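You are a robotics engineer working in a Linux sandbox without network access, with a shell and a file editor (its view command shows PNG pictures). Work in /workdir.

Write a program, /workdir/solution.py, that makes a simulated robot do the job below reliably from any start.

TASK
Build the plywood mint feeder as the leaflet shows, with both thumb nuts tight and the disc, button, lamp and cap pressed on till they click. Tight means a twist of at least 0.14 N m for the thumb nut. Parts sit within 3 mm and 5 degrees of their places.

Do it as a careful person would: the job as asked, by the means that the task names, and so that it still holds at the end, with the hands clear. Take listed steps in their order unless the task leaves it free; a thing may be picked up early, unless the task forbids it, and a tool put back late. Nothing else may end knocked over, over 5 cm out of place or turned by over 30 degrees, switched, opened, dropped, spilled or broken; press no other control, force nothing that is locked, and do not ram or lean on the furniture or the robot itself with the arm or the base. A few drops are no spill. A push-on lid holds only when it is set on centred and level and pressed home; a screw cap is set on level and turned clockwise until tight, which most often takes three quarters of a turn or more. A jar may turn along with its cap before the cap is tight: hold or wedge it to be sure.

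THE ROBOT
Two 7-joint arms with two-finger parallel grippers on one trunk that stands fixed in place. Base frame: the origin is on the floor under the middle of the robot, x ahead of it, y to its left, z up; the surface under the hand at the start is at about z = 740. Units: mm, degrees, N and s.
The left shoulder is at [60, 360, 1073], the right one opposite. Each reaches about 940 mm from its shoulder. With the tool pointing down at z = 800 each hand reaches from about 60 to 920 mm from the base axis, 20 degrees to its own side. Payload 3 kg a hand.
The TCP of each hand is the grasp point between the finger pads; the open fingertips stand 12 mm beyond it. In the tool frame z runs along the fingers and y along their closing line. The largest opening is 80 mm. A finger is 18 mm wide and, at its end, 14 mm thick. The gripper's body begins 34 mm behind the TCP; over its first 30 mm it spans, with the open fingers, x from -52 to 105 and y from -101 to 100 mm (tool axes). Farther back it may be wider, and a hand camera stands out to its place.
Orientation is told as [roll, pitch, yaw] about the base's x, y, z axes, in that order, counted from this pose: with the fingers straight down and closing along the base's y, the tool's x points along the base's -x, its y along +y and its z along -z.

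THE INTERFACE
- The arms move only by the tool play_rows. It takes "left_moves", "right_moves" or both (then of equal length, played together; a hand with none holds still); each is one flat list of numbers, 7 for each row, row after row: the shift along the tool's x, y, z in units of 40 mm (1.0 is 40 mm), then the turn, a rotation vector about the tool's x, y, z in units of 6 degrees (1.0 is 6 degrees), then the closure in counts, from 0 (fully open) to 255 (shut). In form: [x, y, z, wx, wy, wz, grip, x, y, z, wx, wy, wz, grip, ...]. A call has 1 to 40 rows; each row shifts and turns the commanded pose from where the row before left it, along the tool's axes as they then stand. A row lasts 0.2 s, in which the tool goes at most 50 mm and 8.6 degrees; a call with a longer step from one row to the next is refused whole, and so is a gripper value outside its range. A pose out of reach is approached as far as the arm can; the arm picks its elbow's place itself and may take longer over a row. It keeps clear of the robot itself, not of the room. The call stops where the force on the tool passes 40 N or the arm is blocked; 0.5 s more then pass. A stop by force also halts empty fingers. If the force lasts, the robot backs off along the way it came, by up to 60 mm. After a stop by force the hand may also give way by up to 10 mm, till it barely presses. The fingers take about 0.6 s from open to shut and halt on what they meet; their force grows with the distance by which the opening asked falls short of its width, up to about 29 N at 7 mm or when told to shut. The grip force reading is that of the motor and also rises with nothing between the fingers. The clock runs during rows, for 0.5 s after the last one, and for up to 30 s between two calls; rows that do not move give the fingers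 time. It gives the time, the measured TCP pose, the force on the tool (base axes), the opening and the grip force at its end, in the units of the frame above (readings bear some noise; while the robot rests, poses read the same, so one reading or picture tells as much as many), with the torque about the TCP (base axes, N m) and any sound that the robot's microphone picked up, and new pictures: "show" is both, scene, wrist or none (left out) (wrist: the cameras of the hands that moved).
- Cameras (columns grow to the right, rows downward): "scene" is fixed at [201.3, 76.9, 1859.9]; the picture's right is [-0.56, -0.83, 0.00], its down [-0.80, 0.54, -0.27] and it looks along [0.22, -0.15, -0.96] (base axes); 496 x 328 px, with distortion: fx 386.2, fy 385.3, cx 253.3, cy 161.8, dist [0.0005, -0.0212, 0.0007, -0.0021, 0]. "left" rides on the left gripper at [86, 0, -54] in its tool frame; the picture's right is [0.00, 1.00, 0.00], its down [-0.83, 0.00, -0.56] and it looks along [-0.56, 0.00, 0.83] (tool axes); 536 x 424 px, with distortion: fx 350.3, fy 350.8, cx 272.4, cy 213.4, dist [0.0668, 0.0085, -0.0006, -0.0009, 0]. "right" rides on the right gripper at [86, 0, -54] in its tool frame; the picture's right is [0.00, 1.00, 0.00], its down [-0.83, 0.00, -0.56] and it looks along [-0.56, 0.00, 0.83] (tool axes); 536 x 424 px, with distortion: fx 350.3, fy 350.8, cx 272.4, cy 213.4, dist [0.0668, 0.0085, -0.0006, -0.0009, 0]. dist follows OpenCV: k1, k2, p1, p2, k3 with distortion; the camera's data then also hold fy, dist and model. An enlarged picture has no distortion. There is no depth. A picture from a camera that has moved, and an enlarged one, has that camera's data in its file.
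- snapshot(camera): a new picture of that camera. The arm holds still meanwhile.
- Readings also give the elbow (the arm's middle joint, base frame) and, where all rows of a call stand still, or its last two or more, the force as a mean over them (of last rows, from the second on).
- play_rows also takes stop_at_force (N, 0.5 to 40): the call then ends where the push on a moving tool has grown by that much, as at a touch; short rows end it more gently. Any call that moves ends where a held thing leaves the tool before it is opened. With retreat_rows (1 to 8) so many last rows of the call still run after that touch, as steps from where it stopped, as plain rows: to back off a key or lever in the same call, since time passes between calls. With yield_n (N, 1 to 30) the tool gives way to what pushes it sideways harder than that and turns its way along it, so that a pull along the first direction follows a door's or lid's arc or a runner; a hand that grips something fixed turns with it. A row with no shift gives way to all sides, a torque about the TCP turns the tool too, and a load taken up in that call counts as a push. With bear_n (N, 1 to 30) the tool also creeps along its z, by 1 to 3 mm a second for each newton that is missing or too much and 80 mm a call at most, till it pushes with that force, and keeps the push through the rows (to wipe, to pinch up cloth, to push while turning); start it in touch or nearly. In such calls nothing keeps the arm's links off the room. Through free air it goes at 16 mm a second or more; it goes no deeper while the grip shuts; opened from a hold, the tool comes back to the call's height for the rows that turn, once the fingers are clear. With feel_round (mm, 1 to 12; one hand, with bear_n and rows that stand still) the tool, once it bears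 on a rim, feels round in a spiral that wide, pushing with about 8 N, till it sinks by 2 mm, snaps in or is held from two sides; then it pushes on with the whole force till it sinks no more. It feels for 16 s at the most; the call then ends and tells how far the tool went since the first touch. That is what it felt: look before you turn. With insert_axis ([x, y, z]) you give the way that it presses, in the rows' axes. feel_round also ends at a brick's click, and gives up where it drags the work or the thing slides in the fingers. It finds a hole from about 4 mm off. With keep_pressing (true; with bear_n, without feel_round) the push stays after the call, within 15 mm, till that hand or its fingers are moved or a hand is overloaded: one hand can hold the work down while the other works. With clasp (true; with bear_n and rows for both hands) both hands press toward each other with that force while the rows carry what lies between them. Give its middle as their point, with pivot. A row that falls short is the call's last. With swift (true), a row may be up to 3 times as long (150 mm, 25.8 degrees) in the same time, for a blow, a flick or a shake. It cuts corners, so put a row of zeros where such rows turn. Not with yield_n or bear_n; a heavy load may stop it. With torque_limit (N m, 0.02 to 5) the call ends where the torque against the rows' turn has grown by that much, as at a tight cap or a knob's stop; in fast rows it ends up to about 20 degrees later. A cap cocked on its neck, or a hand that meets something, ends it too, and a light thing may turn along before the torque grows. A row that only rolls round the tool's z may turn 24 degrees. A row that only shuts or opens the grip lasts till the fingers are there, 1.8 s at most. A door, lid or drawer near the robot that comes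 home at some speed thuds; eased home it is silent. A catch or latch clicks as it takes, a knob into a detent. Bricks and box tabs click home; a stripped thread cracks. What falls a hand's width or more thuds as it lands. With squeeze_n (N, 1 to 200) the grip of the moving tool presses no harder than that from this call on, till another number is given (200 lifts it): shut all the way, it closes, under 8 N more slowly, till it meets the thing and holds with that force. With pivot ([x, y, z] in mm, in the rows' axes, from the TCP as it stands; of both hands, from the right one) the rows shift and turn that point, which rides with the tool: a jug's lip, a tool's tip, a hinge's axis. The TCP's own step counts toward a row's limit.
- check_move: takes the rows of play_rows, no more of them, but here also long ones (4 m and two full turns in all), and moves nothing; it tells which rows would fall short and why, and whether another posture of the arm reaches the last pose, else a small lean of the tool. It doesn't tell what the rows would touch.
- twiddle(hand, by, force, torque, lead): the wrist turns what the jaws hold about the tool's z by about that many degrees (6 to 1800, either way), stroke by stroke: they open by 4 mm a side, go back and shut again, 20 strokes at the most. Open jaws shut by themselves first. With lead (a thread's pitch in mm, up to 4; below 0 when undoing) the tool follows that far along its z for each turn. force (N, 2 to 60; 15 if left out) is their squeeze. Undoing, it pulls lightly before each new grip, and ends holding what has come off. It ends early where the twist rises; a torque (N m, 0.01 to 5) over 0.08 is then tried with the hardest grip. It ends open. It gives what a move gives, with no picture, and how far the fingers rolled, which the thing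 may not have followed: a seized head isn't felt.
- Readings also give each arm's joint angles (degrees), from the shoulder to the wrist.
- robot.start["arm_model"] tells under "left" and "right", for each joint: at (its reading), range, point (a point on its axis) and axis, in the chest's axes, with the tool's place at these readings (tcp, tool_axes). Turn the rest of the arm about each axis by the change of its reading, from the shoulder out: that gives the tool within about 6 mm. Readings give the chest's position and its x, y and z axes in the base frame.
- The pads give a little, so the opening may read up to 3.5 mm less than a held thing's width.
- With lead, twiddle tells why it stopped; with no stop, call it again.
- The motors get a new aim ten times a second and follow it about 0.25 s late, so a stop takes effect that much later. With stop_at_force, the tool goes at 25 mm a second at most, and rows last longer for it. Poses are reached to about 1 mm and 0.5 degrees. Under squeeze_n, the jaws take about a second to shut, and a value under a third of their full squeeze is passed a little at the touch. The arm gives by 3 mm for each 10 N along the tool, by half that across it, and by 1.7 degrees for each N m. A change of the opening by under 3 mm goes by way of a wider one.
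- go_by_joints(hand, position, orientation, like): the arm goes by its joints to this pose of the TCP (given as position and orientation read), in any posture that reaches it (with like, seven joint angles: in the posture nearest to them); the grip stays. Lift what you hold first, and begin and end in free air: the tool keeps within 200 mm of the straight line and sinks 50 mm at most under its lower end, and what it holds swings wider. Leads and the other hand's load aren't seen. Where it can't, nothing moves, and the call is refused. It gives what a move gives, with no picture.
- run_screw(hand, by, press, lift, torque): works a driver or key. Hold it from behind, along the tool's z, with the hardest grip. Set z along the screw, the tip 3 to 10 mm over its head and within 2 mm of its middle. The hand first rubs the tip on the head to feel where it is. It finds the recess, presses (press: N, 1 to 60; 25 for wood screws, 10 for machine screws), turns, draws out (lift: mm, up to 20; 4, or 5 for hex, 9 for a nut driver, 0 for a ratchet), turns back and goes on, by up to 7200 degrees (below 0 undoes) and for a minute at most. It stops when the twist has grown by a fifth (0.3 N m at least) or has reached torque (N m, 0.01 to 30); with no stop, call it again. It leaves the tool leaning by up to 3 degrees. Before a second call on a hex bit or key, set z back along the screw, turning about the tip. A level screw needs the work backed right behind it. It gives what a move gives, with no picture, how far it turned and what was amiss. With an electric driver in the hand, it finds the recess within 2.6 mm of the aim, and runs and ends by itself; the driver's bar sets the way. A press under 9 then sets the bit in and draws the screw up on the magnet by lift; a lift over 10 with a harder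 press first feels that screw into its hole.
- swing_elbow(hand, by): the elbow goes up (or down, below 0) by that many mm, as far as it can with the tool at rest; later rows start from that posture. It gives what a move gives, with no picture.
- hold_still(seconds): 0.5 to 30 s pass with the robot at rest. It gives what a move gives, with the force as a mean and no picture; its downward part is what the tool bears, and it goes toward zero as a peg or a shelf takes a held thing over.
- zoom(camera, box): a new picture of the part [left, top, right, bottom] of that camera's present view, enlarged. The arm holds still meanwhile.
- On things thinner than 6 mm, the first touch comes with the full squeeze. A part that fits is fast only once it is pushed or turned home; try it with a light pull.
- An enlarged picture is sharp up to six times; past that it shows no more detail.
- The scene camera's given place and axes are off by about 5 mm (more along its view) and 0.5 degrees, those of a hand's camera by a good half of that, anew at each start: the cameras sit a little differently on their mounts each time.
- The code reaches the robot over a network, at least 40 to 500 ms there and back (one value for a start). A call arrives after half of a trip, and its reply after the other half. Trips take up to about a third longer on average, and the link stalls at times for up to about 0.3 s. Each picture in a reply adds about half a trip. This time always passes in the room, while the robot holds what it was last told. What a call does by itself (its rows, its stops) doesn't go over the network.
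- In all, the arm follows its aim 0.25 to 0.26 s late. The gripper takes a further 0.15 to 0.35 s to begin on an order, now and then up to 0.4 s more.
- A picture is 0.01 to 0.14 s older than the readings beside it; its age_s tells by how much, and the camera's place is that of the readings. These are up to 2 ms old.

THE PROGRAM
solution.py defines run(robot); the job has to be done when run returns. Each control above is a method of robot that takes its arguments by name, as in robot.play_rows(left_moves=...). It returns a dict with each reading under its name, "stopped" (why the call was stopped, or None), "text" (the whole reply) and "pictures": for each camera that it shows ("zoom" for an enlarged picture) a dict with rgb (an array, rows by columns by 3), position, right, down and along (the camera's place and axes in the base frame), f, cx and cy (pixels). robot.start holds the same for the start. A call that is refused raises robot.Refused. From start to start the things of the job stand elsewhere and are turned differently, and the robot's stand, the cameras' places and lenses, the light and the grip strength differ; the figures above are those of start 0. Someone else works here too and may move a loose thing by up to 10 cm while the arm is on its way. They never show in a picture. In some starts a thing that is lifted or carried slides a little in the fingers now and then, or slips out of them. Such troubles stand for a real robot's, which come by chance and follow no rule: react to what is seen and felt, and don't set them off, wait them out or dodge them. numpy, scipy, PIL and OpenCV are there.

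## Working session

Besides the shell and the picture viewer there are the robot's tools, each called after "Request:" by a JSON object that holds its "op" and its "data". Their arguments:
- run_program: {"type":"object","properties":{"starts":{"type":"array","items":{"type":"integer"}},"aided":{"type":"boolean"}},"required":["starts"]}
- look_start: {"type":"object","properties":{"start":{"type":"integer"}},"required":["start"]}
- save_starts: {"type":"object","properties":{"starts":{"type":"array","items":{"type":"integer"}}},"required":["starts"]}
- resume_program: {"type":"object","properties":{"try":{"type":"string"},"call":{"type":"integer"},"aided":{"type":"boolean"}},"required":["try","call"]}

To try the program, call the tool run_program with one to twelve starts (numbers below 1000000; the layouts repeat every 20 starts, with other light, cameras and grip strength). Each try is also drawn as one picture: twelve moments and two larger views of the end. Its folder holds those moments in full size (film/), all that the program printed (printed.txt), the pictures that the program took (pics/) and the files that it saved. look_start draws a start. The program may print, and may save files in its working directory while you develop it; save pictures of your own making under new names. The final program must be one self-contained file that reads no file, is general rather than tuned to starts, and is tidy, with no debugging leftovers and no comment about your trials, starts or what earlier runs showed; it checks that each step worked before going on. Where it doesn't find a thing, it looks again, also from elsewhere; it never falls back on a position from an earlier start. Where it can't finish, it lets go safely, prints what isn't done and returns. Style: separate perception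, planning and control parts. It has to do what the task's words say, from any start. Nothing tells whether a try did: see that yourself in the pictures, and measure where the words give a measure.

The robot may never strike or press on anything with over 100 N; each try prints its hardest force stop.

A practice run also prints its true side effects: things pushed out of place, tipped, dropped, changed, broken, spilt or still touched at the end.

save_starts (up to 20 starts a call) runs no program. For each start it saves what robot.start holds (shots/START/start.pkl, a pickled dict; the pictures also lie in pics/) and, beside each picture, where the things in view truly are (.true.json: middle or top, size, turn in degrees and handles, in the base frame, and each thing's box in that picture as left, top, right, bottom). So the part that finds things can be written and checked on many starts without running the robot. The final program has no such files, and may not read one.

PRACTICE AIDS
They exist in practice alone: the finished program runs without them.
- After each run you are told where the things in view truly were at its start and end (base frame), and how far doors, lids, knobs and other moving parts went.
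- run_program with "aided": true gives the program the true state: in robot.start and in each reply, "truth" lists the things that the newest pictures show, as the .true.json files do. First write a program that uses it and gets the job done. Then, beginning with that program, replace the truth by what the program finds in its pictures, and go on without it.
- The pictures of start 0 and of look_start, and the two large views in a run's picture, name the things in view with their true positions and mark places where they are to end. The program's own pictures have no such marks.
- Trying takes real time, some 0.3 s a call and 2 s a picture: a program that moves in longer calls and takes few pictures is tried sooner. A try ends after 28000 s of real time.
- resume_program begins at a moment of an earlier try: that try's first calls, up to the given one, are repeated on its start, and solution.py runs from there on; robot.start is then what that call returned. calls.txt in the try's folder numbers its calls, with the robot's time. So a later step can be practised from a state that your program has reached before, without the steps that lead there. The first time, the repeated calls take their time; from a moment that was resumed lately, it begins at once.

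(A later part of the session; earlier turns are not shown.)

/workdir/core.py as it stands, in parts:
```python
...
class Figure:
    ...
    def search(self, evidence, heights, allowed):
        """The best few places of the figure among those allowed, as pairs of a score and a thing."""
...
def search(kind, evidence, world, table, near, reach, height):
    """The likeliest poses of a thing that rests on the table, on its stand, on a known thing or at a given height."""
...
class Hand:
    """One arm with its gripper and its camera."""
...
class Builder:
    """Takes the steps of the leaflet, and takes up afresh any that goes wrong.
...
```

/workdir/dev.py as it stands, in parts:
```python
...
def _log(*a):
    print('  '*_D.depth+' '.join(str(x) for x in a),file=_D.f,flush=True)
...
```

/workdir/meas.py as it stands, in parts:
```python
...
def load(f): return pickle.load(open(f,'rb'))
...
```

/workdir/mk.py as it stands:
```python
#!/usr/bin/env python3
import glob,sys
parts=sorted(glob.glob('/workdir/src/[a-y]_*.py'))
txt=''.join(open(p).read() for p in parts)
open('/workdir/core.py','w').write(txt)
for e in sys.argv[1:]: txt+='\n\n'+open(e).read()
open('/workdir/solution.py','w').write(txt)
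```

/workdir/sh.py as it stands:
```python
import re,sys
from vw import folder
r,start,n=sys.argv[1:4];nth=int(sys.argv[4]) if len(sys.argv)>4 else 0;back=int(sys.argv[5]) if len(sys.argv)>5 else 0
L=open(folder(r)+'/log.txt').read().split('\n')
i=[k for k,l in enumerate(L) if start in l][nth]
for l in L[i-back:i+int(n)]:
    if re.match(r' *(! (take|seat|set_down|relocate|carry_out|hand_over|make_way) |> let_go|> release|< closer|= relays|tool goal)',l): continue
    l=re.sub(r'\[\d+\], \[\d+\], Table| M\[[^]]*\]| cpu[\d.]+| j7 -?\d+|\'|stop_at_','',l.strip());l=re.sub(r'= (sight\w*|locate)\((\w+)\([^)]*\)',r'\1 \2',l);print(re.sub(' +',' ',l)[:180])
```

```bash
cd /workdir && cat > fall.py <<'EOF'
# ---- practice only: let a part go in the air, late in its carry, to exercise the recovery ----
import random,re
_S=int(re.search(r'start(\d+)',os.getcwd()).group(1)) if re.search(r'start(\d+)',os.getcwd()) else 0
_rnd=random.Random(_S)
_LATE='button lamp disc spacer spacer bridge nut nut tube cap'.split()
_EARLY='dish battery board wall wall brace brace plate servo deck'.split()
_PLAN=_rnd.sample(_EARLY,5)+_rnd.sample(_LATE,3) if _S%2 else _rnd.sample(_LATE,7)
_seat0=Builder.seat
def _seat(b,h,step,turn):
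    if step.kind in _PLAN: _PLAN.remove(step.kind);h.doom=_rnd.uniform(.3,.85)
    return _seat0(b,h,step,turn)
Builder.seat=_seat
_send0=Hand.send
def _send(h,rows,**o):
    if getattr(h,'doom',None) is not None and h.load and not o and rows:
        k=min(int(h.doom*len(rows)),34);h.doom=None
        c=int(np.clip(round(255*(1-(h.load.width+8)/80)),0,255))
        rows=[list(r) for r in rows[:k+4]];rows+=[[0.]*6+[255] for _ in range(k+4-len(rows))]
        for r in rows[k:]: r[6]=c
        rows+=[[0.]*6+[255]]
        _log('FORCED DROP',h.load.part.kind,'row',k)
    return _send0(h,rows,**o)
Hand.send=_send
EOF
python3 mk.py dev.py fall.py && cp -r src bak/src_035 && python3 -c "import solution"
```

```text
(no output)
```

Request:
{"op": "run_program", "data": {"starts": [200,202,203,204,207,208,210,211,213,215,216,219]}}

```text
start 200: the program ran to its end; ended at 3904 s after 1536 calls; force stops 0; side effects: none; picture: runs/035_start200/film.png
truly, at the start (base frame, mm): feeder base middle [480.0, -39.0, 751.0], turned -94.0 degrees; side wall middle [370.0, 175.0, 790.0], turned -90.0 degrees; cross brace middle [338.0, 305.0, 758.0], turned -90.0 degrees; side wall middle [370.0, 125.0, 790.0], turned -90.0 degrees; controller board middle [489.0, 150.0, 756.0], turned -101.0 degrees; block battery middle [524.0, 308.0, 749.0], turned 94.0 degrees; catch dish middle [624.0, -6.0, 750.0], turned -93.0 degrees; hopper bridge middle [332.0, -40.0, 759.0], turned 0.0 degrees; feeder deck middle [385.0, -290.0, 785.0], turned -90.0 degrees; servo middle [455.0, -452.0, 766.0], turned -151.0 degrees; spacer middle [649.0, -255.0, 752.0], turned 100.0 degrees; spacer middle [289.0, -86.0, 752.0], turned 11.0 degrees; hopper tube middle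 [628.0, -367.0, 782.0], turned 48.0 degrees; start button middle [632.0, -434.0, 756.0], turned -32.0 degrees; pilot lamp middle [281.0, -176.0, 756.0], turned 117.0 degrees; thumb nut middle [376.0, -410.0, 747.0], turned -163.0 degrees
truly, at the end (base frame, mm): feeder base middle [475.0, -34.0, 751.0], turned -93.0 degrees; side wall middle [478.0, 16.0, 791.0], turned 88.0 degrees; cross brace middle [422.0, -32.0, 817.0], turned -93.0 degrees; side wall middle [473.0, -84.0, 791.0], turned -92.0 degrees; cross brace middle [529.0, -37.0, 817.0], turned -93.0 degrees; servo plate middle [476.0, -35.0, 817.0], turned -93.0 degrees; controller board middle [509.0, -35.0, 763.0], turned -93.0 degrees; catch dish middle [440.0, -23.0, 757.0], turned -23.0 degrees; hopper bridge middle [475.0, -61.0, 866.0], turned 87.0 degrees; feeder deck middle [476.0, -34.0, 855.0], turned -92.0 degrees; spacer middle [418.0, -58.0, 850.0], turned -134.0 degrees; spacer middle [532.0, -64.0, 850.0], turned 31.0 degrees; hopper tube middle [475.0, -60.0, 887.0], turned 27.0 degrees; start button middle [451.0, -106.0, 836.0], turned 132.0 degrees; pilot lamp middle [495.0, -108.0, 836.0], turned 106.0 degrees; thumb nut middle [532.0, -63.0, 876.0], turned -127.0 degrees
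Taking up the button again: the button has left the right hand.
Taking up the lamp again: the lamp has left the left hand.
Taking up the disc again: the disc has left the left hand.
Taking up the spacer again: the spacer has left the left hand.
Taking up the spacer again: the spacer has left the right hand.
Taking up the nut again: the nut has left the right hand.
Taking up the cap again: the cap has left the left hand.
Taking up the cap again: the cap does not go home.
Taking up the cap again: the cap does not go home.
Taking up the cap again: the cap does not go home.
Taking up the cap again: the cap does not go home.
Taking up the cap again: the cap does not go home.
Taking up the cap again: the cap does not go home.
Taking up the cap again: the cap does not go home.
Taking up the cap again: the cap does not go home.
Taking up the cap again: the cap does not go home.
Taking up the cap again: the cap does not go home.
Taking up the cap again: the cap does not go home.
Stopped: the cap could not be fitted.  Not done: cap.
calls 1536 clock 3904 real 8476 cpu 200

start 202: the program ran to its end; ended at 753 s after 359 calls; force stops 0; side effects: none; picture: runs/035_start202/film.png
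truly, at the start (base frame, mm): feeder base middle [631.0, -45.0, 751.0], turned -91.0 degrees; side wall middle [520.0, 175.0, 790.0], turned -90.0 degrees; cross brace middle [488.0, 305.0, 758.0], turned -90.0 degrees; side wall middle [520.0, 125.0, 790.0], turned -90.0 degrees; cross brace middle [532.0, 305.0, 758.0], turned -90.0 degrees; servo plate middle [610.0, 305.0, 759.0], turned -90.0 degrees; controller board middle [818.0, 275.0, 746.0], turned -138.0 degrees; block battery middle [685.0, 246.0, 749.0], turned -64.0 degrees; catch dish middle [774.0, -47.0, 750.0], turned -115.0 degrees; hopper bridge middle [482.0, -40.0, 759.0], turned 0.0 degrees; feeder deck middle [535.0, -290.0, 785.0], turned -90.0 degrees; servo middle [653.0, -521.0, 766.0], turned -5.0 degrees; spacer middle [631.0, -462.0, 752.0], turned 94.0 degrees; spacer middle [763.0, -474.0, 752.0], turned 122.0 degrees; hopper tube middle [841.0, -260.0, 782.0], turned 178.0 degrees; start button middle [801.0, -321.0, 756.0], turned -179.0 degrees
truly, at the end (base frame, mm): feeder base middle [631.0, -45.0, 751.0], turned -91.0 degrees; side wall middle [631.0, -95.0, 791.0], turned -91.0 degrees; side wall middle [632.0, 5.0, 791.0], turned -91.0 degrees; catch dish middle [595.0, -35.0, 757.0], turned -109.0 degrees; hopper bridge middle [609.0, -58.0, 847.0], turned 60.0 degrees; feeder deck middle [631.0, -45.0, 855.0], turned -91.0 degrees; spacer middle [688.0, -71.0, 850.0], turned -151.0 degrees; spacer middle [573.0, -71.0, 850.0], turned 12.0 degrees; hopper tube middle [841.0, -260.0, 782.0], turned 178.0 degrees; start button middle [608.0, -118.0, 836.0], turned 154.0 degrees; pilot lamp middle [652.0, -118.0, 836.0], turned 170.0 degrees; thumb nut middle [553.0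, -421.0, 747.0], turned 1.0 degrees; thumb nut middle [435.0, -215.0, 747.0], turned -7.0 degrees; pocket disc middle [632.0, -36.0, 848.0], turned -90.0 degrees; hopper cap middle [483.0, -137.0, 746.0], turned 168.0 degrees
Taking up the button again: the button does not lie as it was first seen.
Taking up the button again: the button does not lie as it was first seen.
Taking up the lamp again: the lamp has left the right hand.
Taking up the spacer again: the spacer has left the right hand.
Taking up the bridge again: the bridge has left the right hand.
Stopped: no grip brings the bridge to its place.  Not done: bridge, nut, nut, tube, cap.
calls 359 clock 753 real 1091 cpu 108

start 203: the program ran to its end; ended at 1216 s after 545 calls; force stops 0; side effects: none; picture: runs/035_start203/film.png
truly, at the start (base frame, mm): feeder base middle [511.0, -73.0, 751.0], turned -92.0 degrees; side wall middle [420.0, 125.0, 790.0], turned -90.0 degrees; cross brace middle [388.0, 255.0, 758.0], turned -90.0 degrees; side wall middle [420.0, 75.0, 790.0], turned -90.0 degrees; cross brace middle [432.0, 255.0, 758.0], turned -90.0 degrees; servo plate middle [510.0, 255.0, 759.0], turned -90.0 degrees; controller board middle [556.0, 119.0, 756.0], turned 89.0 degrees; block battery middle [600.0, 333.0, 749.0], turned 80.0 degrees; catch dish middle [678.0, 222.0, 750.0], turned 107.0 degrees; hopper bridge middle [382.0, -90.0, 759.0], turned 0.0 degrees; feeder deck middle [435.0, -340.0, 785.0], turned -90.0 degrees; servo middle [731.0, -332.0, 766.0], turned -139.0 degrees; spacer middle [353.0, -480.0, 752.0], turned 124.0 degrees; spacer middle [654.0, -213.0, 752.0], turned -46.0 degrees; hopper tube middle [662.0, -69.0, 782.0], turned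 -141.0 degrees; start button middle [540.0, -512.0, 756.0], turned 126.0 degrees
truly, at the end (base frame, mm): feeder base middle [509.0, -73.0, 751.0], turned -92.0 degrees; side wall middle [508.0, -123.0, 791.0], turned 88.0 degrees; side wall middle [511.0, -23.0, 791.0], turned 88.0 degrees; block battery middle [513.0, 5.0, 756.0], turned -92.0 degrees; catch dish middle [474.0, -62.0, 757.0], turned 120.0 degrees; hopper bridge middle [382.0, -90.0, 759.0], turned 0.0 degrees; feeder deck middle [509.0, -73.0, 855.0], turned -92.0 degrees; spacer middle [451.0, -98.0, 850.0], turned -92.0 degrees; spacer middle [557.0, -77.0, 850.0], turned -10.0 degrees; hopper tube middle [662.0, -69.0, 782.0], turned -141.0 degrees; start button middle [485.0, -146.0, 836.0], turned 170.0 degrees; pilot lamp middle [529.0, -147.0, 836.0], turned 159.0 degrees; thumb nut middle [460.0, -507.0, 747.0], turned 67.0 degrees; thumb nut middle [634.0, -530.0, 747.0], turned 74.0 degrees; pocket disc middle [511.0, -63.0, 848.0], turned -91.0 degrees; hopper cap middle [643.0, 8.0, 746.0], turned -118.0 degrees
Taking up the dish again: the dish has left the left hand.
Taking up the battery again: the battery has left the left hand.
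Taking up the wall again: the wall has left the right hand.
Taking up the plate again: the plate has left the left hand.
Taking up the deck again: the deck has left the right hand.
Taking up the button again: the button has left the right hand.
Taking up the disc again: the disc has left the left hand.
Taking up the spacer again: the spacer has left the right hand.
Taking up the spacer again: the spacer has left the right hand.
Stopped: no grip brings the spacer to its place.  Not done: spacer, bridge, nut, nut, tube, cap.
calls 545 clock 1216 real 1548 cpu 152

start 204: the program ran to its end; ended at 1377 s after 609 calls; force stops 0; side effects: none; picture: runs/035_start204/film.png
truly, at the start (base frame, mm): feeder base middle [420.0, -40.0, 751.0], turned -90.0 degrees; side wall middle [320.0, 175.0, 790.0], turned -90.0 degrees; cross brace middle [288.0, 305.0, 758.0], turned -90.0 degrees; side wall middle [320.0, 125.0, 790.0], turned -90.0 degrees; cross brace middle [332.0, 305.0, 758.0], turned -90.0 degrees; servo plate middle [410.0, 305.0, 759.0], turned -90.0 degrees; controller board middle [441.0, 147.0, 756.0], turned -93.0 degrees; block battery middle [562.0, 33.0, 749.0], turned -162.0 degrees; catch dish middle [276.0, -159.0, 750.0], turned 4.0 degrees; hopper bridge middle [282.0, -40.0, 759.0], turned 0.0 degrees; feeder deck middle [335.0, -290.0, 785.0], turned -90.0 degrees; servo middle [358.0, -473.0, 766.0], turned 21.0 degrees; spacer middle [476.0, -371.0, 757.0], turned 163.0 degrees; spacer middle [436.0, -451.0, 752.0], turned 45.0 degrees; hopper tube middle [541.0, -33.0, 782.0], turned 158.0 degrees; start button middle [563.0, -259.0, 756.0], turned 97.0 degrees
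truly, at the end (base frame, mm): feeder base middle [418.0, -38.0, 751.0], turned -91.0 degrees; side wall middle [419.0, 12.0, 791.0], turned 89.0 degrees; side wall middle [417.0, -88.0, 791.0], turned -91.0 degrees; catch dish middle [383.0, -27.0, 757.0], turned -18.0 degrees; hopper bridge middle [418.0, -63.0, 866.0], turned -91.0 degrees; feeder deck middle [419.0, -37.0, 855.0], turned -91.0 degrees; hopper tube middle [418.0, -64.0, 887.0], turned -66.0 degrees; start button middle [395.0, -110.0, 836.0], turned 39.0 degrees; pilot lamp middle [439.0, -111.0, 836.0], turned 114.0 degrees; thumb nut middle [361.0, -62.0, 876.0], turned 108.0 degrees; thumb nut middle [475.0, -65.0, 876.0], turned -102.0 degrees; pocket disc middle [419.0, -28.0, 848.0], turned -17.0 degrees; hopper cap middle [418.0, -64.0, 928.0], turned -44.0 degrees
Taking up the lamp again: the lamp has left the right hand.
Taking up the disc again: the disc has left the left hand.
Taking up the spacer again: the spacer has left the right hand.
Taking up the bridge again: the bridge has left the left hand.
Taking up the nut again: the nut has left the right hand.
Taking up the nut again: the nut has left the right hand.
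Taking up the tube again: the tube has left the right hand.
The feeder is built.
calls 609 clock 1377 real 2120 cpu 146

start 207: the program ran to its end; ended at 1252 s after 464 calls; force stops 0; side effects: none; picture: runs/035_start207/film.png
truly, at the start (base frame, mm): feeder base middle [431.0, -12.0, 751.0], turned -88.0 degrees; side wall middle [320.0, 225.0, 790.0], turned -90.0 degrees; cross brace middle [288.0, 355.0, 758.0], turned -90.0 degrees; side wall middle [320.0, 175.0, 790.0], turned -90.0 degrees; cross brace middle [332.0, 355.0, 758.0], turned -90.0 degrees; servo plate middle [410.0, 355.0, 759.0], turned -90.0 degrees; controller board middle [532.0, 316.0, 746.0], turned -180.0 degrees; block battery middle [481.0, 419.0, 749.0], turned 127.0 degrees; catch dish middle [589.0, -11.0, 750.0], turned -97.0 degrees; hopper bridge middle [282.0, 10.0, 759.0], turned 0.0 degrees; feeder deck middle [335.0, -240.0, 785.0], turned -90.0 degrees; servo middle [231.0, -166.0, 766.0], turned -112.0 degrees; spacer middle [611.0, -171.0, 752.0], turned 73.0 degrees; spacer middle [601.0, -300.0, 752.0], turned -128.0 degrees; hopper tube middle [586.0, -102.0, 782.0], turned -137.0 degrees; start button middle [549.0, -165.0, 756.0], turned 107.0 degrees
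truly, at the end (base frame, mm): feeder base middle [428.0, -13.0, 751.0], turned -89.0 degrees; side wall middle [429.0, -63.0, 791.0], turned -89.0 degrees; cross brace middle [482.0, -12.0, 817.0], turned -89.0 degrees; side wall middle [428.0, 37.0, 791.0], turned -89.0 degrees; catch dish middle [393.0, -4.0, 757.0], turned 38.0 degrees; hopper bridge middle [281.0, 17.0, 759.0], turned 2.0 degrees; feeder deck middle [428.0, -13.0, 855.0], turned -89.0 degrees; spacer middle [541.0, -116.0, 746.0], turned 51.0 degrees; spacer middle [371.0, -40.0, 850.0], turned 176.0 degrees; hopper tube middle [586.0, -102.0, 782.0], turned -137.0 degrees; start button middle [408.0, -86.0, 836.0], turned -144.0 degrees; pilot lamp middle [452.0, -85.0, 836.0], turned -68.0 degrees; thumb nut middle [418.0, -460.0, 747.0], turned -127.0 degrees; thumb nut middle [410.0, -347.0, 747.0], turned -142.0 degrees; pocket disc middle [429.0, -4.0, 848.0], turned -88.0 degrees; hopper cap middle [299.0, 96.0, 746.0], turned 94.0 degrees
Taking up the dish again: the dish has left the left hand.
Taking up the board again: the board has left the left hand.
Taking up the wall again: the wall has left the right hand.
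Taking up the brace again: the brace has left the right hand.
Taking up the servo again: the servo has left the left hand.
Taking up the disc again: the disc has left the left hand.
Taking up the spacer again: the spacer is not where it was.
Stopped: no grip brings the spacer to its place.  Not done: spacer, bridge, nut, nut, tube, cap.
calls 464 clock 1251 real 1578 cpu 133

start 208: the program ran to its end; ended at 712 s after 314 calls; force stops 0; side effects: none; picture: runs/035_start208/film.png
truly, at the start (base frame, mm): feeder base middle [497.0, -112.0, 751.0], turned 108.0 degrees; side wall middle [370.0, 125.0, 790.0], turned -90.0 degrees; side wall middle [370.0, 75.0, 790.0], turned -90.0 degrees; cross brace middle [382.0, 255.0, 758.0], turned -90.0 degrees; servo plate middle [460.0, 255.0, 759.0], turned -90.0 degrees; controller board middle [310.0, 24.0, 746.0], turned -10.0 degrees; block battery middle [569.0, 307.0, 749.0], turned 142.0 degrees; catch dish middle [557.0, 220.0, 750.0], turned 157.0 degrees; hopper bridge middle [332.0, -90.0, 759.0], turned 0.0 degrees; feeder deck middle [385.0, -340.0, 785.0], turned -90.0 degrees; servo middle [482.0, 60.0, 766.0], turned 176.0 degrees; spacer middle [684.0, -434.0, 752.0], turned 122.0 degrees; spacer middle [288.0, -249.0, 752.0], turned -63.0 degrees; hopper tube middle [635.0, -309.0, 782.0], turned -90.0 degrees; start button middle [636.0, -434.0, 756.0], turned -63.0 degrees; pilot lamp middle [385.0, -474.0, 756.0], turned -139.0 degrees
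truly, at the end (base frame, mm): feeder base middle [497.0, -112.0, 751.0], turned 108.0 degrees; side wall middle [481.0, -64.0, 791.0], turned 108.0 degrees; cross brace middle [548.0, -95.0, 817.0], turned -72.0 degrees; side wall middle [513.0, -160.0, 791.0], turned -72.0 degrees; cross brace middle [446.0, -128.0, 817.0], turned -72.0 degrees; servo plate middle [497.0, -113.0, 817.0], turned -72.0 degrees; controller board middle [465.0, -123.0, 763.0], turned 108.0 degrees; block battery middle [522.0, -186.0, 756.0], turned 109.0 degrees; catch dish middle [534.0, -110.0, 757.0], turned 160.0 degrees; hopper bridge middle [332.0, -90.0, 759.0], turned 0.0 degrees; feeder deck middle [497.0, -112.0, 855.0], turned 108.0 degrees; servo middle [497.0, -113.0, 819.0], turned 108.0 degrees; spacer middle [684.0, -434.0, 752.0], turned 122.0 degrees; spacer middle [288.0, -249.0, 752.0], turned -63.0 degrees; hopper tube middle [635.0, -309.0, 782.0], turned -90.0 degrees; start button middle [536.0, -84.0, 854.0], turned 15.0 degrees
Taking up the button again: the button has left the right hand.
Stopped: no grip brings the button to its place.  Not done: button, lamp, disc, spacer, spacer, bridge, nut, nut, tube, cap.
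calls 314 clock 712 real 1056 cpu 97

start 210: the program ran to its end; ended at 813 s after 404 calls; force stops 0; side effects: none; picture: runs/035_start210/film.png
truly, at the start (base frame, mm): feeder base middle [626.0, -28.0, 751.0], turned -95.0 degrees; side wall middle [520.0, 175.0, 790.0], turned -90.0 degrees; cross brace middle [488.0, 305.0, 758.0], turned -90.0 degrees; side wall middle [520.0, 125.0, 790.0], turned -90.0 degrees; cross brace middle [532.0, 305.0, 758.0], turned -90.0 degrees; servo plate middle [610.0, 305.0, 759.0], turned -90.0 degrees; controller board middle [645.0, 158.0, 756.0], turned -97.0 degrees; block battery middle [763.0, 316.0, 749.0], turned -120.0 degrees; catch dish middle [765.0, 50.0, 750.0], turned -18.0 degrees; hopper bridge middle [482.0, -40.0, 759.0], turned 0.0 degrees; feeder deck middle [535.0, -290.0, 785.0], turned -90.0 degrees; servo middle [775.0, -387.0, 766.0], turned -68.0 degrees; spacer middle [635.0, -204.0, 752.0], turned -11.0 degrees; spacer middle [744.0, -441.0, 752.0], turned 28.0 degrees; hopper tube middle [769.0, -175.0, 782.0], turned 104.0 degrees; start button middle [702.0, -454.0, 756.0], turned 62.0 degrees
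truly, at the end (base frame, mm): feeder base middle [626.0, -28.0, 751.0], turned -95.0 degrees; side wall middle [630.0, 22.0, 791.0], turned 85.0 degrees; cross brace middle [679.0, -33.0, 817.0], turned -95.0 degrees; side wall middle [621.0, -78.0, 791.0], turned -95.0 degrees; cross brace middle [571.0, -23.0, 817.0], turned -95.0 degrees; servo plate middle [625.0, -28.0, 817.0], turned -95.0 degrees; controller board middle [659.0, -30.0, 763.0], turned -95.0 degrees; block battery middle [632.0, 50.0, 756.0], turned -96.0 degrees; catch dish middle [590.0, -15.0, 757.0], turned 142.0 degrees; hopper bridge middle [482.0, -40.0, 759.0], turned 0.0 degrees; feeder deck middle [626.0, -28.0, 855.0], turned -95.0 degrees; spacer middle [635.0, -204.0, 752.0], turned -11.0 degrees; spacer middle [744.0, -441.0, 752.0], turned 28.0 degrees; hopper tube middle [769.0, -175.0, 782.0], turned 104.0 degrees; start button middle [597.0, -99.0, 836.0], turned 134.0 degrees; pilot lamp middle [799.0, -153.0, 756.0], turned -124.0 degrees
Taking up the button again: the button has left the right hand.
Taking up the lamp again: the fingers do not close on the lamp as they should.
Taking up the lamp again: the lamp does not lie as it was first seen.
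Taking up the lamp again: the lamp is not where it was.
Taking up the lamp again: the lamp is not where it was.
Taking up the lamp again: the lamp is not where it was.
Taking up the lamp again: the lamp is not where it was.
Taking up the lamp again: the lamp is not where it was.
Taking up the lamp again: the lamp is not where it was.
Taking up the lamp again: the lamp is not where it was.
Taking up the lamp again: the lamp is not where it was.
Taking up the lamp again: the lamp is not where it was.
Taking up the lamp again: the lamp is not where it was.
Stopped: the lamp could not be fitted.  Not done: lamp, disc, spacer, spacer, bridge, nut, nut, tube, cap.
calls 404 clock 813 real 1153 cpu 106

start 211: the program ran to its end; ended at 1433 s after 596 calls; force stops 0; side effects: none; picture: runs/035_start211/film.png
truly, at the start (base frame, mm): feeder base middle [428.0, -91.0, 751.0], turned -96.0 degrees; side wall middle [320.0, 125.0, 790.0], turned -90.0 degrees; cross brace middle [288.0, 255.0, 758.0], turned -90.0 degrees; side wall middle [320.0, 75.0, 790.0], turned -90.0 degrees; cross brace middle [332.0, 255.0, 758.0], turned -90.0 degrees; servo plate middle [410.0, 255.0, 759.0], turned -90.0 degrees; controller board middle [440.0, 101.0, 756.0], turned -90.0 degrees; block battery middle [562.0, 256.0, 749.0], turned 44.0 degrees; catch dish middle [565.0, -10.0, 750.0], turned 166.0 degrees; hopper bridge middle [282.0, -90.0, 759.0], turned 0.0 degrees; feeder deck middle [335.0, -340.0, 785.0], turned -90.0 degrees; servo middle [258.0, -207.0, 766.0], turned -176.0 degrees; spacer middle [690.0, -416.0, 752.0], turned -79.0 degrees; hopper tube middle [558.0, -145.0, 782.0], turned 22.0 degrees; start button middle [563.0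, -524.0, 756.0], turned -98.0 degrees; pilot lamp middle [504.0, -514.0, 756.0], turned -177.0 degrees
truly, at the end (base frame, mm): feeder base middle [428.0, -91.0, 751.0], turned -96.0 degrees; side wall middle [320.0, 125.0, 790.0], turned -90.0 degrees; cross brace middle [288.0, 255.0, 758.0], turned -90.0 degrees; side wall middle [441.0, -117.0, 769.0], turned -102.0 degrees; cross brace middle [332.0, 255.0, 758.0], turned -90.0 degrees; servo plate middle [410.0, 255.0, 759.0], turned -90.0 degrees; controller board middle [462.0, -93.0, 763.0], turned -95.0 degrees; block battery middle [437.0, -14.0, 756.0], turned -96.0 degrees; catch dish middle [394.0, -77.0, 757.0], turned 26.0 degrees; hopper bridge middle [282.0, -90.0, 759.0], turned 0.0 degrees; feeder deck middle [335.0, -340.0, 785.0], turned -90.0 degrees; servo middle [258.0, -207.0, 766.0], turned -176.0 degrees; spacer middle [220.0, -247.0, 752.0], turned -74.0 degrees; spacer middle [690.0, -416.0, 752.0], turned -79.0 degrees; hopper tube middle [558.0, -145.0, 782.0], turned 22.0 degrees; start button middle [563.0, -524.0, 756.0], turned -98.0 degrees
Taking up the dish again: the dish has left the left hand.
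Taking up the board again: the board has left the left hand.
Taking up the wall again: the wall has left the right hand.
Taking up the wall again: the wall does not go home.
Taking up the wall again: the wall does not go home.
Taking up the wall again: the wall does not go home.
Taking up the wall again: the wall does not go home.
Taking up the wall again: the wall does not go home.
Taking up the wall again: the wall does not go home.
Taking up the wall again: the wall does not go home.
Taking up the wall again: the wall does not go home.
Taking up the wall again: the wall does not go home.
Taking up the wall again: the wall does not go home.
Taking up the wall again: the wall does not go home.
Stopped: the wall could not be fitted.  Not done: wall, wall, brace, brace, plate, servo, deck, button, lamp, disc, spacer, spacer, bridge, nut, nut, tube, cap.
calls 596 clock 1433 real 2127 cpu 171

start 213: the program ran to its end; ended at 2035 s after 1025 calls; force stops 0; side effects: none; picture: runs/035_start213/film.png
truly, at the start (base frame, mm): feeder base middle [529.0, -88.0, 751.0], turned -89.0 degrees; side wall middle [420.0, 125.0, 790.0], turned -90.0 degrees; side wall middle [420.0, 75.0, 790.0], turned -90.0 degrees; cross brace middle [432.0, 255.0, 758.0], turned -90.0 degrees; servo plate middle [510.0, 255.0, 759.0], turned -90.0 degrees; controller board middle [535.0, 109.0, 756.0], turned -94.0 degrees; block battery middle [579.0, 231.0, 749.0], turned 6.0 degrees; catch dish middle [665.0, -40.0, 750.0], turned -16.0 degrees; hopper bridge middle [382.0, -90.0, 759.0], turned 0.0 degrees; feeder deck middle [435.0, -340.0, 785.0], turned -90.0 degrees; servo middle [684.0, -323.0, 766.0], turned 173.0 degrees; spacer middle [802.0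, -405.0, 752.0], turned 137.0 degrees; spacer middle [547.0, -520.0, 752.0], turned 103.0 degrees; hopper tube middle [357.0, 25.0, 782.0], turned 36.0 degrees; start button middle [716.0, -386.0, 756.0], turned 69.0 degrees; pilot lamp middle [579.0, -222.0, 756.0], turned 155.0 degrees
truly, at the end (base frame, mm): feeder base middle [529.0, -88.0, 751.0], turned -89.0 degrees; side wall middle [528.0, -38.0, 791.0], turned 91.0 degrees; side wall middle [530.0, -138.0, 791.0], turned -89.0 degrees; cross brace middle [583.0, -87.0, 817.0], turned -89.0 degrees; controller board middle [563.0, -86.0, 763.0], turned -90.0 degrees; hopper bridge middle [382.0, -90.0, 759.0], turned 0.0 degrees; feeder deck middle [529.0, -88.0, 855.0], turned -89.0 degrees; spacer middle [802.0, -405.0, 752.0], turned 137.0 degrees; spacer middle [547.0, -520.0, 752.0], turned 103.0 degrees; hopper tube middle [357.0, 25.0, 782.0], turned 36.0 degrees; start button middle [508.0, -161.0, 836.0], turned 149.0 degrees; pilot lamp middle [690.0, 260.0, 756.0], turned 76.0 degrees; thumb nut middle [607.0, -529.0, 747.0], turned -107.0 degrees; thumb nut middle [493.0, -222.0, 747.0], turned 117.0 degrees; pocket disc middle [633.0, 104.0, 749.0], turned -88.0 degrees; hopper cap middle [691.0, -205.0, 746.0], turned 25.0 degrees
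Taking up the dish again: the dish has left the right hand.
Taking up the board again: the board has left the left hand.
Taking up the wall again: the wall has left the right hand.
Taking up the wall again: the wall does not go home.
Taking up the wall again: the wall does not go home.
Taking up the wall again: the wall does not go home.
Taking up the wall again: the wall does not go home.
Taking up the wall again: the wall does not go home.
Taking up the wall again: the wall does not go home.
Taking up the wall again: the wall does not go home.
Taking up the wall again: the wall has left the left hand.
Taking up the wall again: the wall does not go home.
Taking up the wall again: the wall does not lie as it was first seen.
Taking up the brace again: the brace has left the left hand.
Taking up the deck again: the deck has left the right hand.
Taking up the deck again: the fingers do not close on the button as they should.
Taking up the button again: the button does not lie as it was first seen.
Taking up the lamp again: the lamp does not lie as it was first seen.
Taking up the lamp again: stopped in row 1 (right hand): the held thing left the tool; the commanded pose is now the measured one.
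Taking up the lamp again: the lamp does not lie as it was first seen.
Stopped: the lamp could not be fitted.  Not done: lamp, disc, spacer, spacer, bridge, nut, nut, tube, cap.
calls 1025 clock 2035 real 2766 cpu 303

start 215: the program ran to its end; ended at 1610 s after 742 calls; force stops 0; side effects: none; picture: runs/035_start215/film.png
truly, at the start (base frame, mm): feeder base middle [475.0, 64.0, 751.0], turned -91.0 degrees; side wall middle [370.0, 275.0, 790.0], turned -90.0 degrees; cross brace middle [338.0, 405.0, 758.0], turned -90.0 degrees; side wall middle [370.0, 225.0, 790.0], turned -90.0 degrees; cross brace middle [382.0, 405.0, 758.0], turned -90.0 degrees; servo plate middle [460.0, 405.0, 759.0], turned -90.0 degrees; controller board middle [490.0, 251.0, 756.0], turned -90.0 degrees; block battery middle [592.0, 443.0, 749.0], turned -120.0 degrees; catch dish middle [564.0, 362.0, 750.0], turned 180.0 degrees; hopper bridge middle [332.0, 60.0, 759.0], turned 0.0 degrees; feeder deck middle [385.0, -190.0, 785.0], turned -90.0 degrees; servo middle [624.0, -58.0, 766.0], turned 91.0 degrees; spacer middle [291.0, -33.0, 752.0], turned -160.0 degrees; spacer middle [580.0, -37.0, 752.0], turned 102.0 degrees; hopper tube middle [349.0, -60.0, 782.0], turned 171.0 degrees; start button middle [533.0, -273.0, 761.0], turned -80.0 degrees
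truly, at the end (base frame, mm): feeder base middle [461.0, 43.0, 751.0], turned -94.0 degrees; side wall middle [474.0, 47.0, 774.0], turned -20.0 degrees; cross brace middle [444.0, 90.0, 770.0], turned -110.0 degrees; side wall middle [458.0, -3.0, 791.0], turned -94.0 degrees; cross brace middle [677.0, 478.0, 755.0], turned 165.0 degrees; servo plate middle [570.0, 561.0, 743.0], turned -120.0 degrees; controller board middle [494.0, 42.0, 763.0], turned -94.0 degrees; block battery middle [465.0, 122.0, 756.0], turned -94.0 degrees; catch dish middle [425.0, 57.0, 757.0], turned 27.0 degrees; hopper bridge middle [332.0, 60.0, 759.0], turned 0.0 degrees; feeder deck middle [385.0, -190.0, 785.0], turned -90.0 degrees; servo middle [624.0, -58.0, 766.0], turned 91.0 degrees; spacer middle [291.0, -33.0, 752.0], turned -160.0 degrees; spacer middle [580.0, -37.0, 752.0], turned 102.0 degrees; hopper tube middle [349.0, -60.0, 782.0], turned 171.0 degrees; pilot lamp middle [405.0, -341.0, 756.0], turned 109.0 degrees
Taking up the dish again: the dish has left the left hand.
Taking up the dish again: the dish has left the left hand.
Taking up the battery again: the battery has left the left hand.
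Taking up the board again: the board has left the left hand.
Taking up the brace again: the brace has left the left hand.
Taking up the brace again: the brace has left the left hand.
Taking up the brace again: the brace does not go home.
Taking up the brace again: the wall does not show in its place.
Taking up the wall again: the wall does not go home.
Taking up the wall again: the wall does not go home.
Taking up the wall again: the wall is not where it was.
Stopped: no grip brings the wall to its place.  Not done: wall, brace, brace, plate, servo, deck, button, lamp, disc, spacer, spacer, bridge, nut, nut, tube, cap.
calls 742 clock 1610 real 2382 cpu 233

start 216: the program ran to its end; ended at 684 s after 319 calls; force stops 1, the hardest at 40 N; side effects: none; picture: runs/035_start216/film.png
truly, at the start (base frame, mm): feeder base middle [506.0, -103.0, 751.0], turned 84.0 degrees; side wall middle [420.0, 125.0, 790.0], turned -90.0 degrees; cross brace middle [388.0, 255.0, 758.0], turned -90.0 degrees; side wall middle [420.0, 75.0, 790.0], turned -90.0 degrees; cross brace middle [432.0, 255.0, 758.0], turned -90.0 degrees; servo plate middle [510.0, 255.0, 759.0], turned -90.0 degrees; controller board middle [667.0, 229.0, 746.0], turned 122.0 degrees; catch dish middle [672.0, -37.0, 750.0], turned 66.0 degrees; hopper bridge middle [382.0, -90.0, 759.0], turned 0.0 degrees; feeder deck middle [435.0, -340.0, 785.0], turned -90.0 degrees; servo middle [380.0, -203.0, 766.0], turned 104.0 degrees; spacer middle [679.0, -257.0, 752.0], turned 135.0 degrees; spacer middle [656.0, -367.0, 752.0], turned -91.0 degrees; hopper tube middle [665.0, -130.0, 782.0], turned -132.0 degrees; start button middle [682.0, -219.0, 756.0], turned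 55.0 degrees; pilot lamp middle [629.0, -212.0, 756.0], turned 177.0 degrees
truly, at the end (base frame, mm): feeder base middle [506.0, -103.0, 751.0], turned 84.0 degrees; side wall middle [512.0, -53.0, 791.0], turned 84.0 degrees; cross brace middle [561.0, -108.0, 817.0], turned -96.0 degrees; side wall middle [501.0, -152.0, 791.0], turned 84.0 degrees; cross brace middle [453.0, -97.0, 817.0], turned -96.0 degrees; servo plate middle [507.0, -102.0, 817.0], turned -96.0 degrees; controller board middle [473.0, -99.0, 763.0], turned 84.0 degrees; block battery middle [498.0, -179.0, 756.0], turned 84.0 degrees; catch dish middle [541.0, -116.0, 757.0], turned 152.0 degrees; hopper bridge middle [382.0, -90.0, 759.0], turned 0.0 degrees; feeder deck middle [507.0, -102.0, 855.0], turned 84.0 degrees; servo middle [507.0, -102.0, 819.0], turned 83.0 degrees; spacer middle [679.0, -257.0, 752.0], turned 135.0 degrees; spacer middle [656.0, -367.0, 752.0], turned -91.0 degrees; hopper tube middle [600.0, 200.0, 782.0], turned 166.0 degrees; start button middle [413.0, -48.0, 750.0], turned 167.0 degrees
Taking up the brace again: the brace does not lie as it was first seen.
Taking up the button again: the button has left the right hand.
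Taking up the button again: the right arm does not reach its goal.
Stopped: no grip brings the button to its place.  Not done: button, lamp, disc, spacer, spacer, bridge, nut, nut, tube, cap.
While withdrawing: the right arm does not reach its goal.
calls 319 clock 683 real 1062 cpu 114

start 219: the program ran to its end; ended at 657 s after 276 calls; force stops 0; side effects: none; picture: runs/035_start219/film.png
truly, at the start (base frame, mm): feeder base middle [531.0, 20.0, 751.0], turned -94.0 degrees; side wall middle [420.0, 225.0, 790.0], turned -90.0 degrees; cross brace middle [388.0, 355.0, 758.0], turned -90.0 degrees; side wall middle [420.0, 175.0, 790.0], turned -90.0 degrees; cross brace middle [432.0, 355.0, 758.0], turned -90.0 degrees; servo plate middle [510.0, 355.0, 759.0], turned -90.0 degrees; controller board middle [540.0, 201.0, 756.0], turned -90.0 degrees; block battery middle [672.0, 416.0, 749.0], turned -125.0 degrees; catch dish middle [667.0, 107.0, 750.0], turned -89.0 degrees; hopper bridge middle [382.0, 10.0, 759.0], turned 0.0 degrees; feeder deck middle [435.0, -240.0, 785.0], turned -90.0 degrees; servo middle [733.0, -262.0, 766.0], turned 154.0 degrees; spacer middle [663.0, -182.0, 752.0], turned 64.0 degrees; spacer middle [490.0, -118.0, 752.0], turned -173.0 degrees; hopper tube middle [597.0, -133.0, 782.0], turned 140.0 degrees; start button middle [675.0, -135.0, 756.0], turned -94.0 degrees
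truly, at the end (base frame, mm): feeder base middle [529.0, 20.0, 751.0], turned -94.0 degrees; side wall middle [532.0, 72.0, 791.0], turned 86.0 degrees; cross brace middle [474.0, 27.0, 817.0], turned -94.0 degrees; side wall middle [525.0, -28.0, 791.0], turned -94.0 degrees; cross brace middle [582.0, 20.0, 817.0], turned -93.0 degrees; servo plate middle [528.0, 23.0, 817.0], turned -94.0 degrees; controller board middle [563.0, 19.0, 763.0], turned -94.0 degrees; block battery middle [532.0, 98.0, 756.0], turned -94.0 degrees; catch dish middle [494.0, 32.0, 757.0], turned -151.0 degrees; hopper bridge middle [382.0, 10.0, 759.0], turned 0.0 degrees; feeder deck middle [526.0, -79.0, 825.0], turned -91.0 degrees; servo middle [529.0, 24.0, 820.0], turned -94.0 degrees; spacer middle [663.0, -182.0, 752.0], turned 64.0 degrees; spacer middle [490.0, -131.0, 752.0], turned -161.0 degrees; hopper tube middle [598.0, -135.0, 783.0], turned 140.0 degrees; start button middle [675.0, -135.0, 756.0], turned -94.0 degrees
Taking up the dish again: the dish has left the left hand.
Taking up the board again: the board has left the left hand.
Taking up the brace again: the brace has left the left hand.
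Taking up the servo again: the servo has left the right hand.
Taking up the deck again: the deck has left the right hand.
Stopped: no grip brings the deck to its place.  Not done: deck, button, lamp, disc, spacer, spacer, bridge, nut, nut, tube, cap.
calls 276 clock 657 real 1002 cpu 129
```

```bash
cd /workdir; python3 mk.py dev.py; echo "=== 204 disc"; python3 sh.py 35_204 'FORCED DROP disc' 46 0 0 | grep -v '^#.*R[0-9][0-9] \|^#.*L[0-9][0-9] ' | cut -c1-170; echo "=== 200 cap"; python3 sh.py 35_200 'FORCED DROP cap' 60 0 0 | grep -v '^#.*R[0-9][0-9] \|^#.*L[0-9][0-9] '| cut -c1-170
```

```text
=== 204 disc
FORCED DROP disc row 7
! attempt Setback the disc has left the left hand
#267 574s L1 [419. -27.2 917.4] F[ 0.7 -0.3 0.5] w33.9
#268 576s L6 [418.4 -26.7 978.2] F[ 0.5 -0.6 -0.6] w33.9
> seek(disc(552.3 164.9 740.0 y-76.5 t0.0), [462.44 36.73 760. ])
> closer([462.44 36.73 760. ], 400)
#269 578s L6 [ 426.1 36.1 1068.3] F[0.4 0.5 0.3] w79.4
= find(disc, , [462.44 36.73 760. ], 300) -> Finding disc(483.9 34.8 820.0 y-116.2 t0.0) match 0.52
= glimpse(disc(552.3 164.9 740.0 y-76.5 t0.0), [view77], [462.44 36.73 760. ]) -> [1] [[484. 35. 828.]]
> look_round(disc(552.3 164.9 740.0 y-76.5 t0.0), [483.85 34.8 828.45])
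#271 582s L7 [465.5 27.3 970.9] F[-0.5 -0.3 -0.2] w79.4
= sight_feeder(view78, 0.70) -> False deck(418.1 -37.2 831.7 y-91.3 t0.0) 
= find(disc, , [483.85 34.8 828.45], 60) -> Finding disc(476.7 31.7 823.0 y-101.1 t0.0) match 0.26
= find_fallen(disc, , [483.85 34.8 828.45], 60, []) -> Finding disc(476.4 32.0 837.4 y-160.0 t0.3) match 0.88 edges 0.88
locate disc, [3], [483.85 34.8 828.45], 0.00) -> True (476.4 32.0 837.4 y-160.0 t0.3) 
< look_round True
> attempt(step:disc)
> take(way[disc right w22 gap34 room6.6 c1.7 lean0 (418.2 -26.9 838.8 y-90.9 t0.0)])
sight disc, view81, 110) -> True (477.0 31.7 837.4 y-159.5 t0.3) 
> grasp(disc(477.0 31.7 837.4 y-159.5 t0.3), Grip, 740.00)
#281 613s R3 [476.4 32. 871.2] F[-0.3 0.6 -0.3] w34.0 {force: 4}
#282 616s R9 [477.6 31.6 855.8] F[ 0.7 -0.8 -0.3] w34.0 {force: 5}
#283 617s R1 [477.5 31.6 855.9] F[0.4 1.3 0.1] w20.8
#284 619s R3 [477.1 31.4 886.4] F[ 0.7 -0.5 -0.7] w20.8 {force: 12}
> seat(right, step:disc, 0.00)
sight_held disc, view82, False) -> 0.74 (417.4 -26.8 894.3 y-90.8 t0.3) 
= sight_feeder(view83, 0.50) -> True deck(418.5 -37.2 831.4 y-91.3 t0.0) 
> insert((418.6 -26.9 838.6 y-90.9 t0.0), 8.00, [3], True, None)
#288 626s R3 [418.5 -26.1 867.9] F[-0.1 -0.2 -0.2] w20.8 {force: 4}
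#289 629s R9 [418.6 -25.8 856.9] F[-0.4 -0.1 -0.4] w20.8 {force: 4} TOUCH snap heard: snap
< insert True
#290 630s R1 [418.6 -25.7 856.9] F[ 0. -0.5 0.5] w28.8
#291 632s R6 [418.9 -26. 917.3] F[ 0.6 0.3 -0.7] w28.8
=== 200 cap
FORCED DROP cap row 11
! attempt Setback the cap has left the left hand
#667 1712s L1 [501.4 -31.7 966. ] F[0.4 0.1 0.1] w45.4
#668 1714s L6 [ 500.7 -32.3 1025.4] F[ 0.9 -0.5 0. ] w45.4
> seek(cap(660.8 321.0 740.0 y1.6 t0.0), [537.9 48.67 760. ])
> closer([537.9 48.67 760. ], 400)
#669 1716s L7 [ 563.5 72.5 1067. ] F[ 0.3 -0.8 -0.4] w79.4
= find(cap, , [537.9 48.67 760. ], 300) -> Finding cap(684.8 40.4 740.0 y-118.4 t0.0) match 1.00
= glimpse(cap(660.8 321.0 740.0 y1.6 t0.0), [view188], [537.9 48.67 760. ]) -> [1] [[685. 40. 746.]]
> look_round(cap(660.8 321.0 740.0 y1.6 t0.0), [684.76 40.39 745.95])
= sight_feeder(view189, 0.70) -> True deck(476.0 -34.0 831.7 y-92.9 t0.0) 
= find(cap, , [684.76 40.39 745.95], 60) -> Finding cap(686.2 39.9 740.0 y-106.7 t0.0) match 0.82
= find_fallen(cap, , [684.76 40.39 745.95], 60, []) -> Finding cap(686.2 39.9 740.0 y-106.7 t0.0) match 0.82 edges 0.82
locate cap, [3], [684.76 40.39 745.95], 0.00) -> True (686.2 39.9 740.0 y-106.7 t0.0) 
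< look_round True
> attempt(step:cap)
> take(way[cap right w34 gap46 room3.0 c5.4 lean15 (474.3 -60.4 920.9 y-63.0 t0.0)])
#681 1751s R2 [684. 40.9 814.1] F[-0.8 0. -0.4] w46.1 {force: 7}
sight cap, view192, 110) -> True (685.5 39.8 740.0 y-104.1 t0.0) 
> grasp(cap(685.5 39.8 740.0 y-104.1 t0.0), Grip, 740.00)
#683 1754s R4 [683.3 40.6 768.2] F[-1.5 0. -0.9] w46.1 {force: 4}
#684 1756s R8 [684.3 40.5 757.8] F[-0.5 -0.6 -0.3] w46.1 {force: 5} the right forearm leant on something, up to 11 N
#685 1758s R3 [684.6 40.8 756.5] F[-0.4 -0.6 0.2] w46.1 {force: 5} the right forearm leant on something, up to 15 N
#686 1759s R2 [685.2 40.8 756. ] F[-0.5 -0.2 0. ] w45.8 {force: 5} the right forearm leant on something, up to 16 N
#687 1761s R1 [683.8 41.2 755.8] F[1.5 0.2 4.5] w32.6 the right forearm leant on something, up to 17 N
#688 1763s R3 [682.8 40.4 782.5] F[1.2 0.4 0.1] w32.6 {force: 12}
> seat(right, step:cap, 30.00)
sight_held cap, view193, False) -> 0.91 (474.7 -60.4 975.9 y-62.8 t0.7) 
= sight_feeder(view194, 0.50) -> True deck(474.7 -34.0 831.7 y-92.7 t0.0) 
> insert((472.9 -60.3 920.9 y-62.8 t0.0), 10.00, [3], True, None)
#692 1771s R3 [472.7 -61.1 949. ] F[-0.1 0. -0.6] w32.6 {force: 4}
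#693 1772s R1 [473.4 -60.4 948.9] F[-0.1 0.2 -0.2] w32.6 {force: 4}
#694 1773s R1 [472.5 -59.9 949.9] F[-1.4 0.7 -0.4] w32.6 {force: 4}
#696 1776s R1 [472.3 -60. 948.8] F[ 0.2 0. -0.2] w32.6 {force: 4}
#697 1777s R1 [473. -60.4 949.6] F[ 0.6 0.2 -0.5] w32.6 {force: 4}
#699 1780s R8 [472.6 -60.2 945.7] F[-0.8 0.1 1.5] w32.6 {force: 8} TOUCH
#700 1798s R2 [470.3 -58.3 945.6] F[-0.2 -1.1 8.9] w32.6 {bear_n: 8, feel_round: 2.5} the right tool went since the first touch: [-2.5, 1.5, 0.0]
#701 1799s R8 [470.7 -58.2 945.7] F[-0.2 -0.5 -0.2] w32.6 {force: 4} TOUCH
#702 1801s R9 [470. -58.1 945.6] F[ 0.2 0.1 -0.2] w32.6 {force: 14} TOUCH
< insert False
#704 1804s R2 [470.7 -58.4 960.6] F[ 0.1 0.1 -0.1] w32.6 {force: 12}
#705 1806s R2 [471.7 -60.8 991.6] F[-0.2 0.9 -0.2] w32.6
sight_held cap, view195, True) -> 0.92 (472.3 -60.5 975.4 y-62.4 t0.8) 
```

```bash
cd /workdir && for s in 202 203 207 208 210 211 213 215 216 219; do echo "=== $s"; grep -E 'FORCED|= locate|! attempt|= (relocations|shiftings|blockers)' runs/035_start$s/log.txt | sed 's/^ *//; s/cpu.*//' | sed -E 's/= locate\(([a-z]+).*-> /  loc \1 /; s/\(Scene, ([a-z]+)\([^)]*\), step:[a-z]+(, \[[0-9]+\])?\)/ \1/' | cut -c1-130 | uniq | tail -9; done
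```

```text
=== 202
= blockers bridge -> []  
= relocations bridge -> []  
= shiftings bridge -> []  
  loc bridge True (625.0 0.3 768.4 y155.3 t22.6)  
= relocations bridge -> []  
= blockers bridge -> []  
= relocations bridge -> []  
= shiftings bridge -> []  
! attempt Failure no grip brings the bridge to its place
=== 203
= blockers spacer -> []  
= relocations spacer -> []  
= shiftings spacer -> []  
  loc spacer False (617.6 -323.7 740.0 y-26.9 t0.0)  
  loc spacer False (617.2 -287.6 740.0 y178.7 t0.0)  
= blockers spacer -> []  
= relocations spacer -> []  
= shiftings spacer -> []  
! attempt Failure no grip brings the spacer to its place
=== 207
= blockers spacer -> []  
= relocations spacer -> []  
= shiftings spacer -> []  
  loc spacer True (531.8 -108.3 746.4 y51.6 t90.0)  
= relocations spacer -> []  
= blockers spacer -> []  
= relocations spacer -> []  
= shiftings spacer -> []  
! attempt Failure no grip brings the spacer to its place
=== 208
= blockers button -> []  
= relocations button -> []  
= shiftings button -> []  
  loc button False (516.8 -148.2 740.0 y149.9 t0.0)  
  loc button False (517.7 -144.1 745.0 y98.5 t0.0)  
= blockers button -> []  
= relocations button -> []  
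= shiftings button -> []  
! attempt Failure no grip brings the button to its place
=== 210
! attempt Setback the lamp is not where it was
  loc lamp True (798.7 -152.1 740.0 y-135.4 t0.0)  
! attempt Setback the lamp is not where it was
  loc lamp True (798.8 -152.0 740.0 y-122.5 t0.0)  
! attempt Setback the lamp is not where it was
  loc lamp True (798.8 -152.2 740.0 y115.6 t0.0)  
! attempt Setback the lamp is not where it was
  loc lamp True (798.9 -152.0 740.0 y49.2 t0.0)  
! attempt Setback the lamp is not where it was
=== 211
! attempt Setback the wall does not go home
= relocations wall -> []  
! attempt Setback the wall does not go home
= relocations wall -> []  
! attempt Setback the wall does not go home
= relocations wall -> []  
! attempt Setback the wall does not go home
= relocations wall -> []  
! attempt Setback the wall does not go home
=== 213
= relocations lamp -> [260]  
= blockers lamp -> []  
= relocations lamp -> [260]  
= blockers lamp -> []  
= relocations lamp -> [260]  
= blockers lamp -> []  
= relocations lamp -> [260]  
= blockers lamp -> []  
= relocations lamp -> [230]  
=== 215
= relocations wall -> []  
= shiftings wall -> []  
  loc wall True (476.5 95.0 773.7 y165.8 t90.7)  
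= relocations brace -> []  
= relocations wall -> []  
= blockers wall -> []  
= relocations wall -> []  
= shiftings wall -> []  
! attempt Failure no grip brings the wall to its place
=== 216
= blockers button -> []  
= relocations button -> []  
= shiftings button -> []  
  loc button True (411.3 -63.3 748.2 y175.4 t85.0)  
= relocations button -> []  
= blockers button -> []  
= relocations button -> []  
= shiftings button -> []  
! attempt Failure no grip brings the button to its place
=== 219
  loc deck True (526.7 -29.8 740.0 y89.1 t0.0)  
= blockers deck -> []  
= relocations deck -> []  
= shiftings deck -> []  
  loc deck True (548.4 -30.6 739.7 y88.5 t2.3)  
= blockers deck -> []  
= relocations deck -> []  
= shiftings deck -> []  
! attempt Failure no grip brings the deck to its place
```

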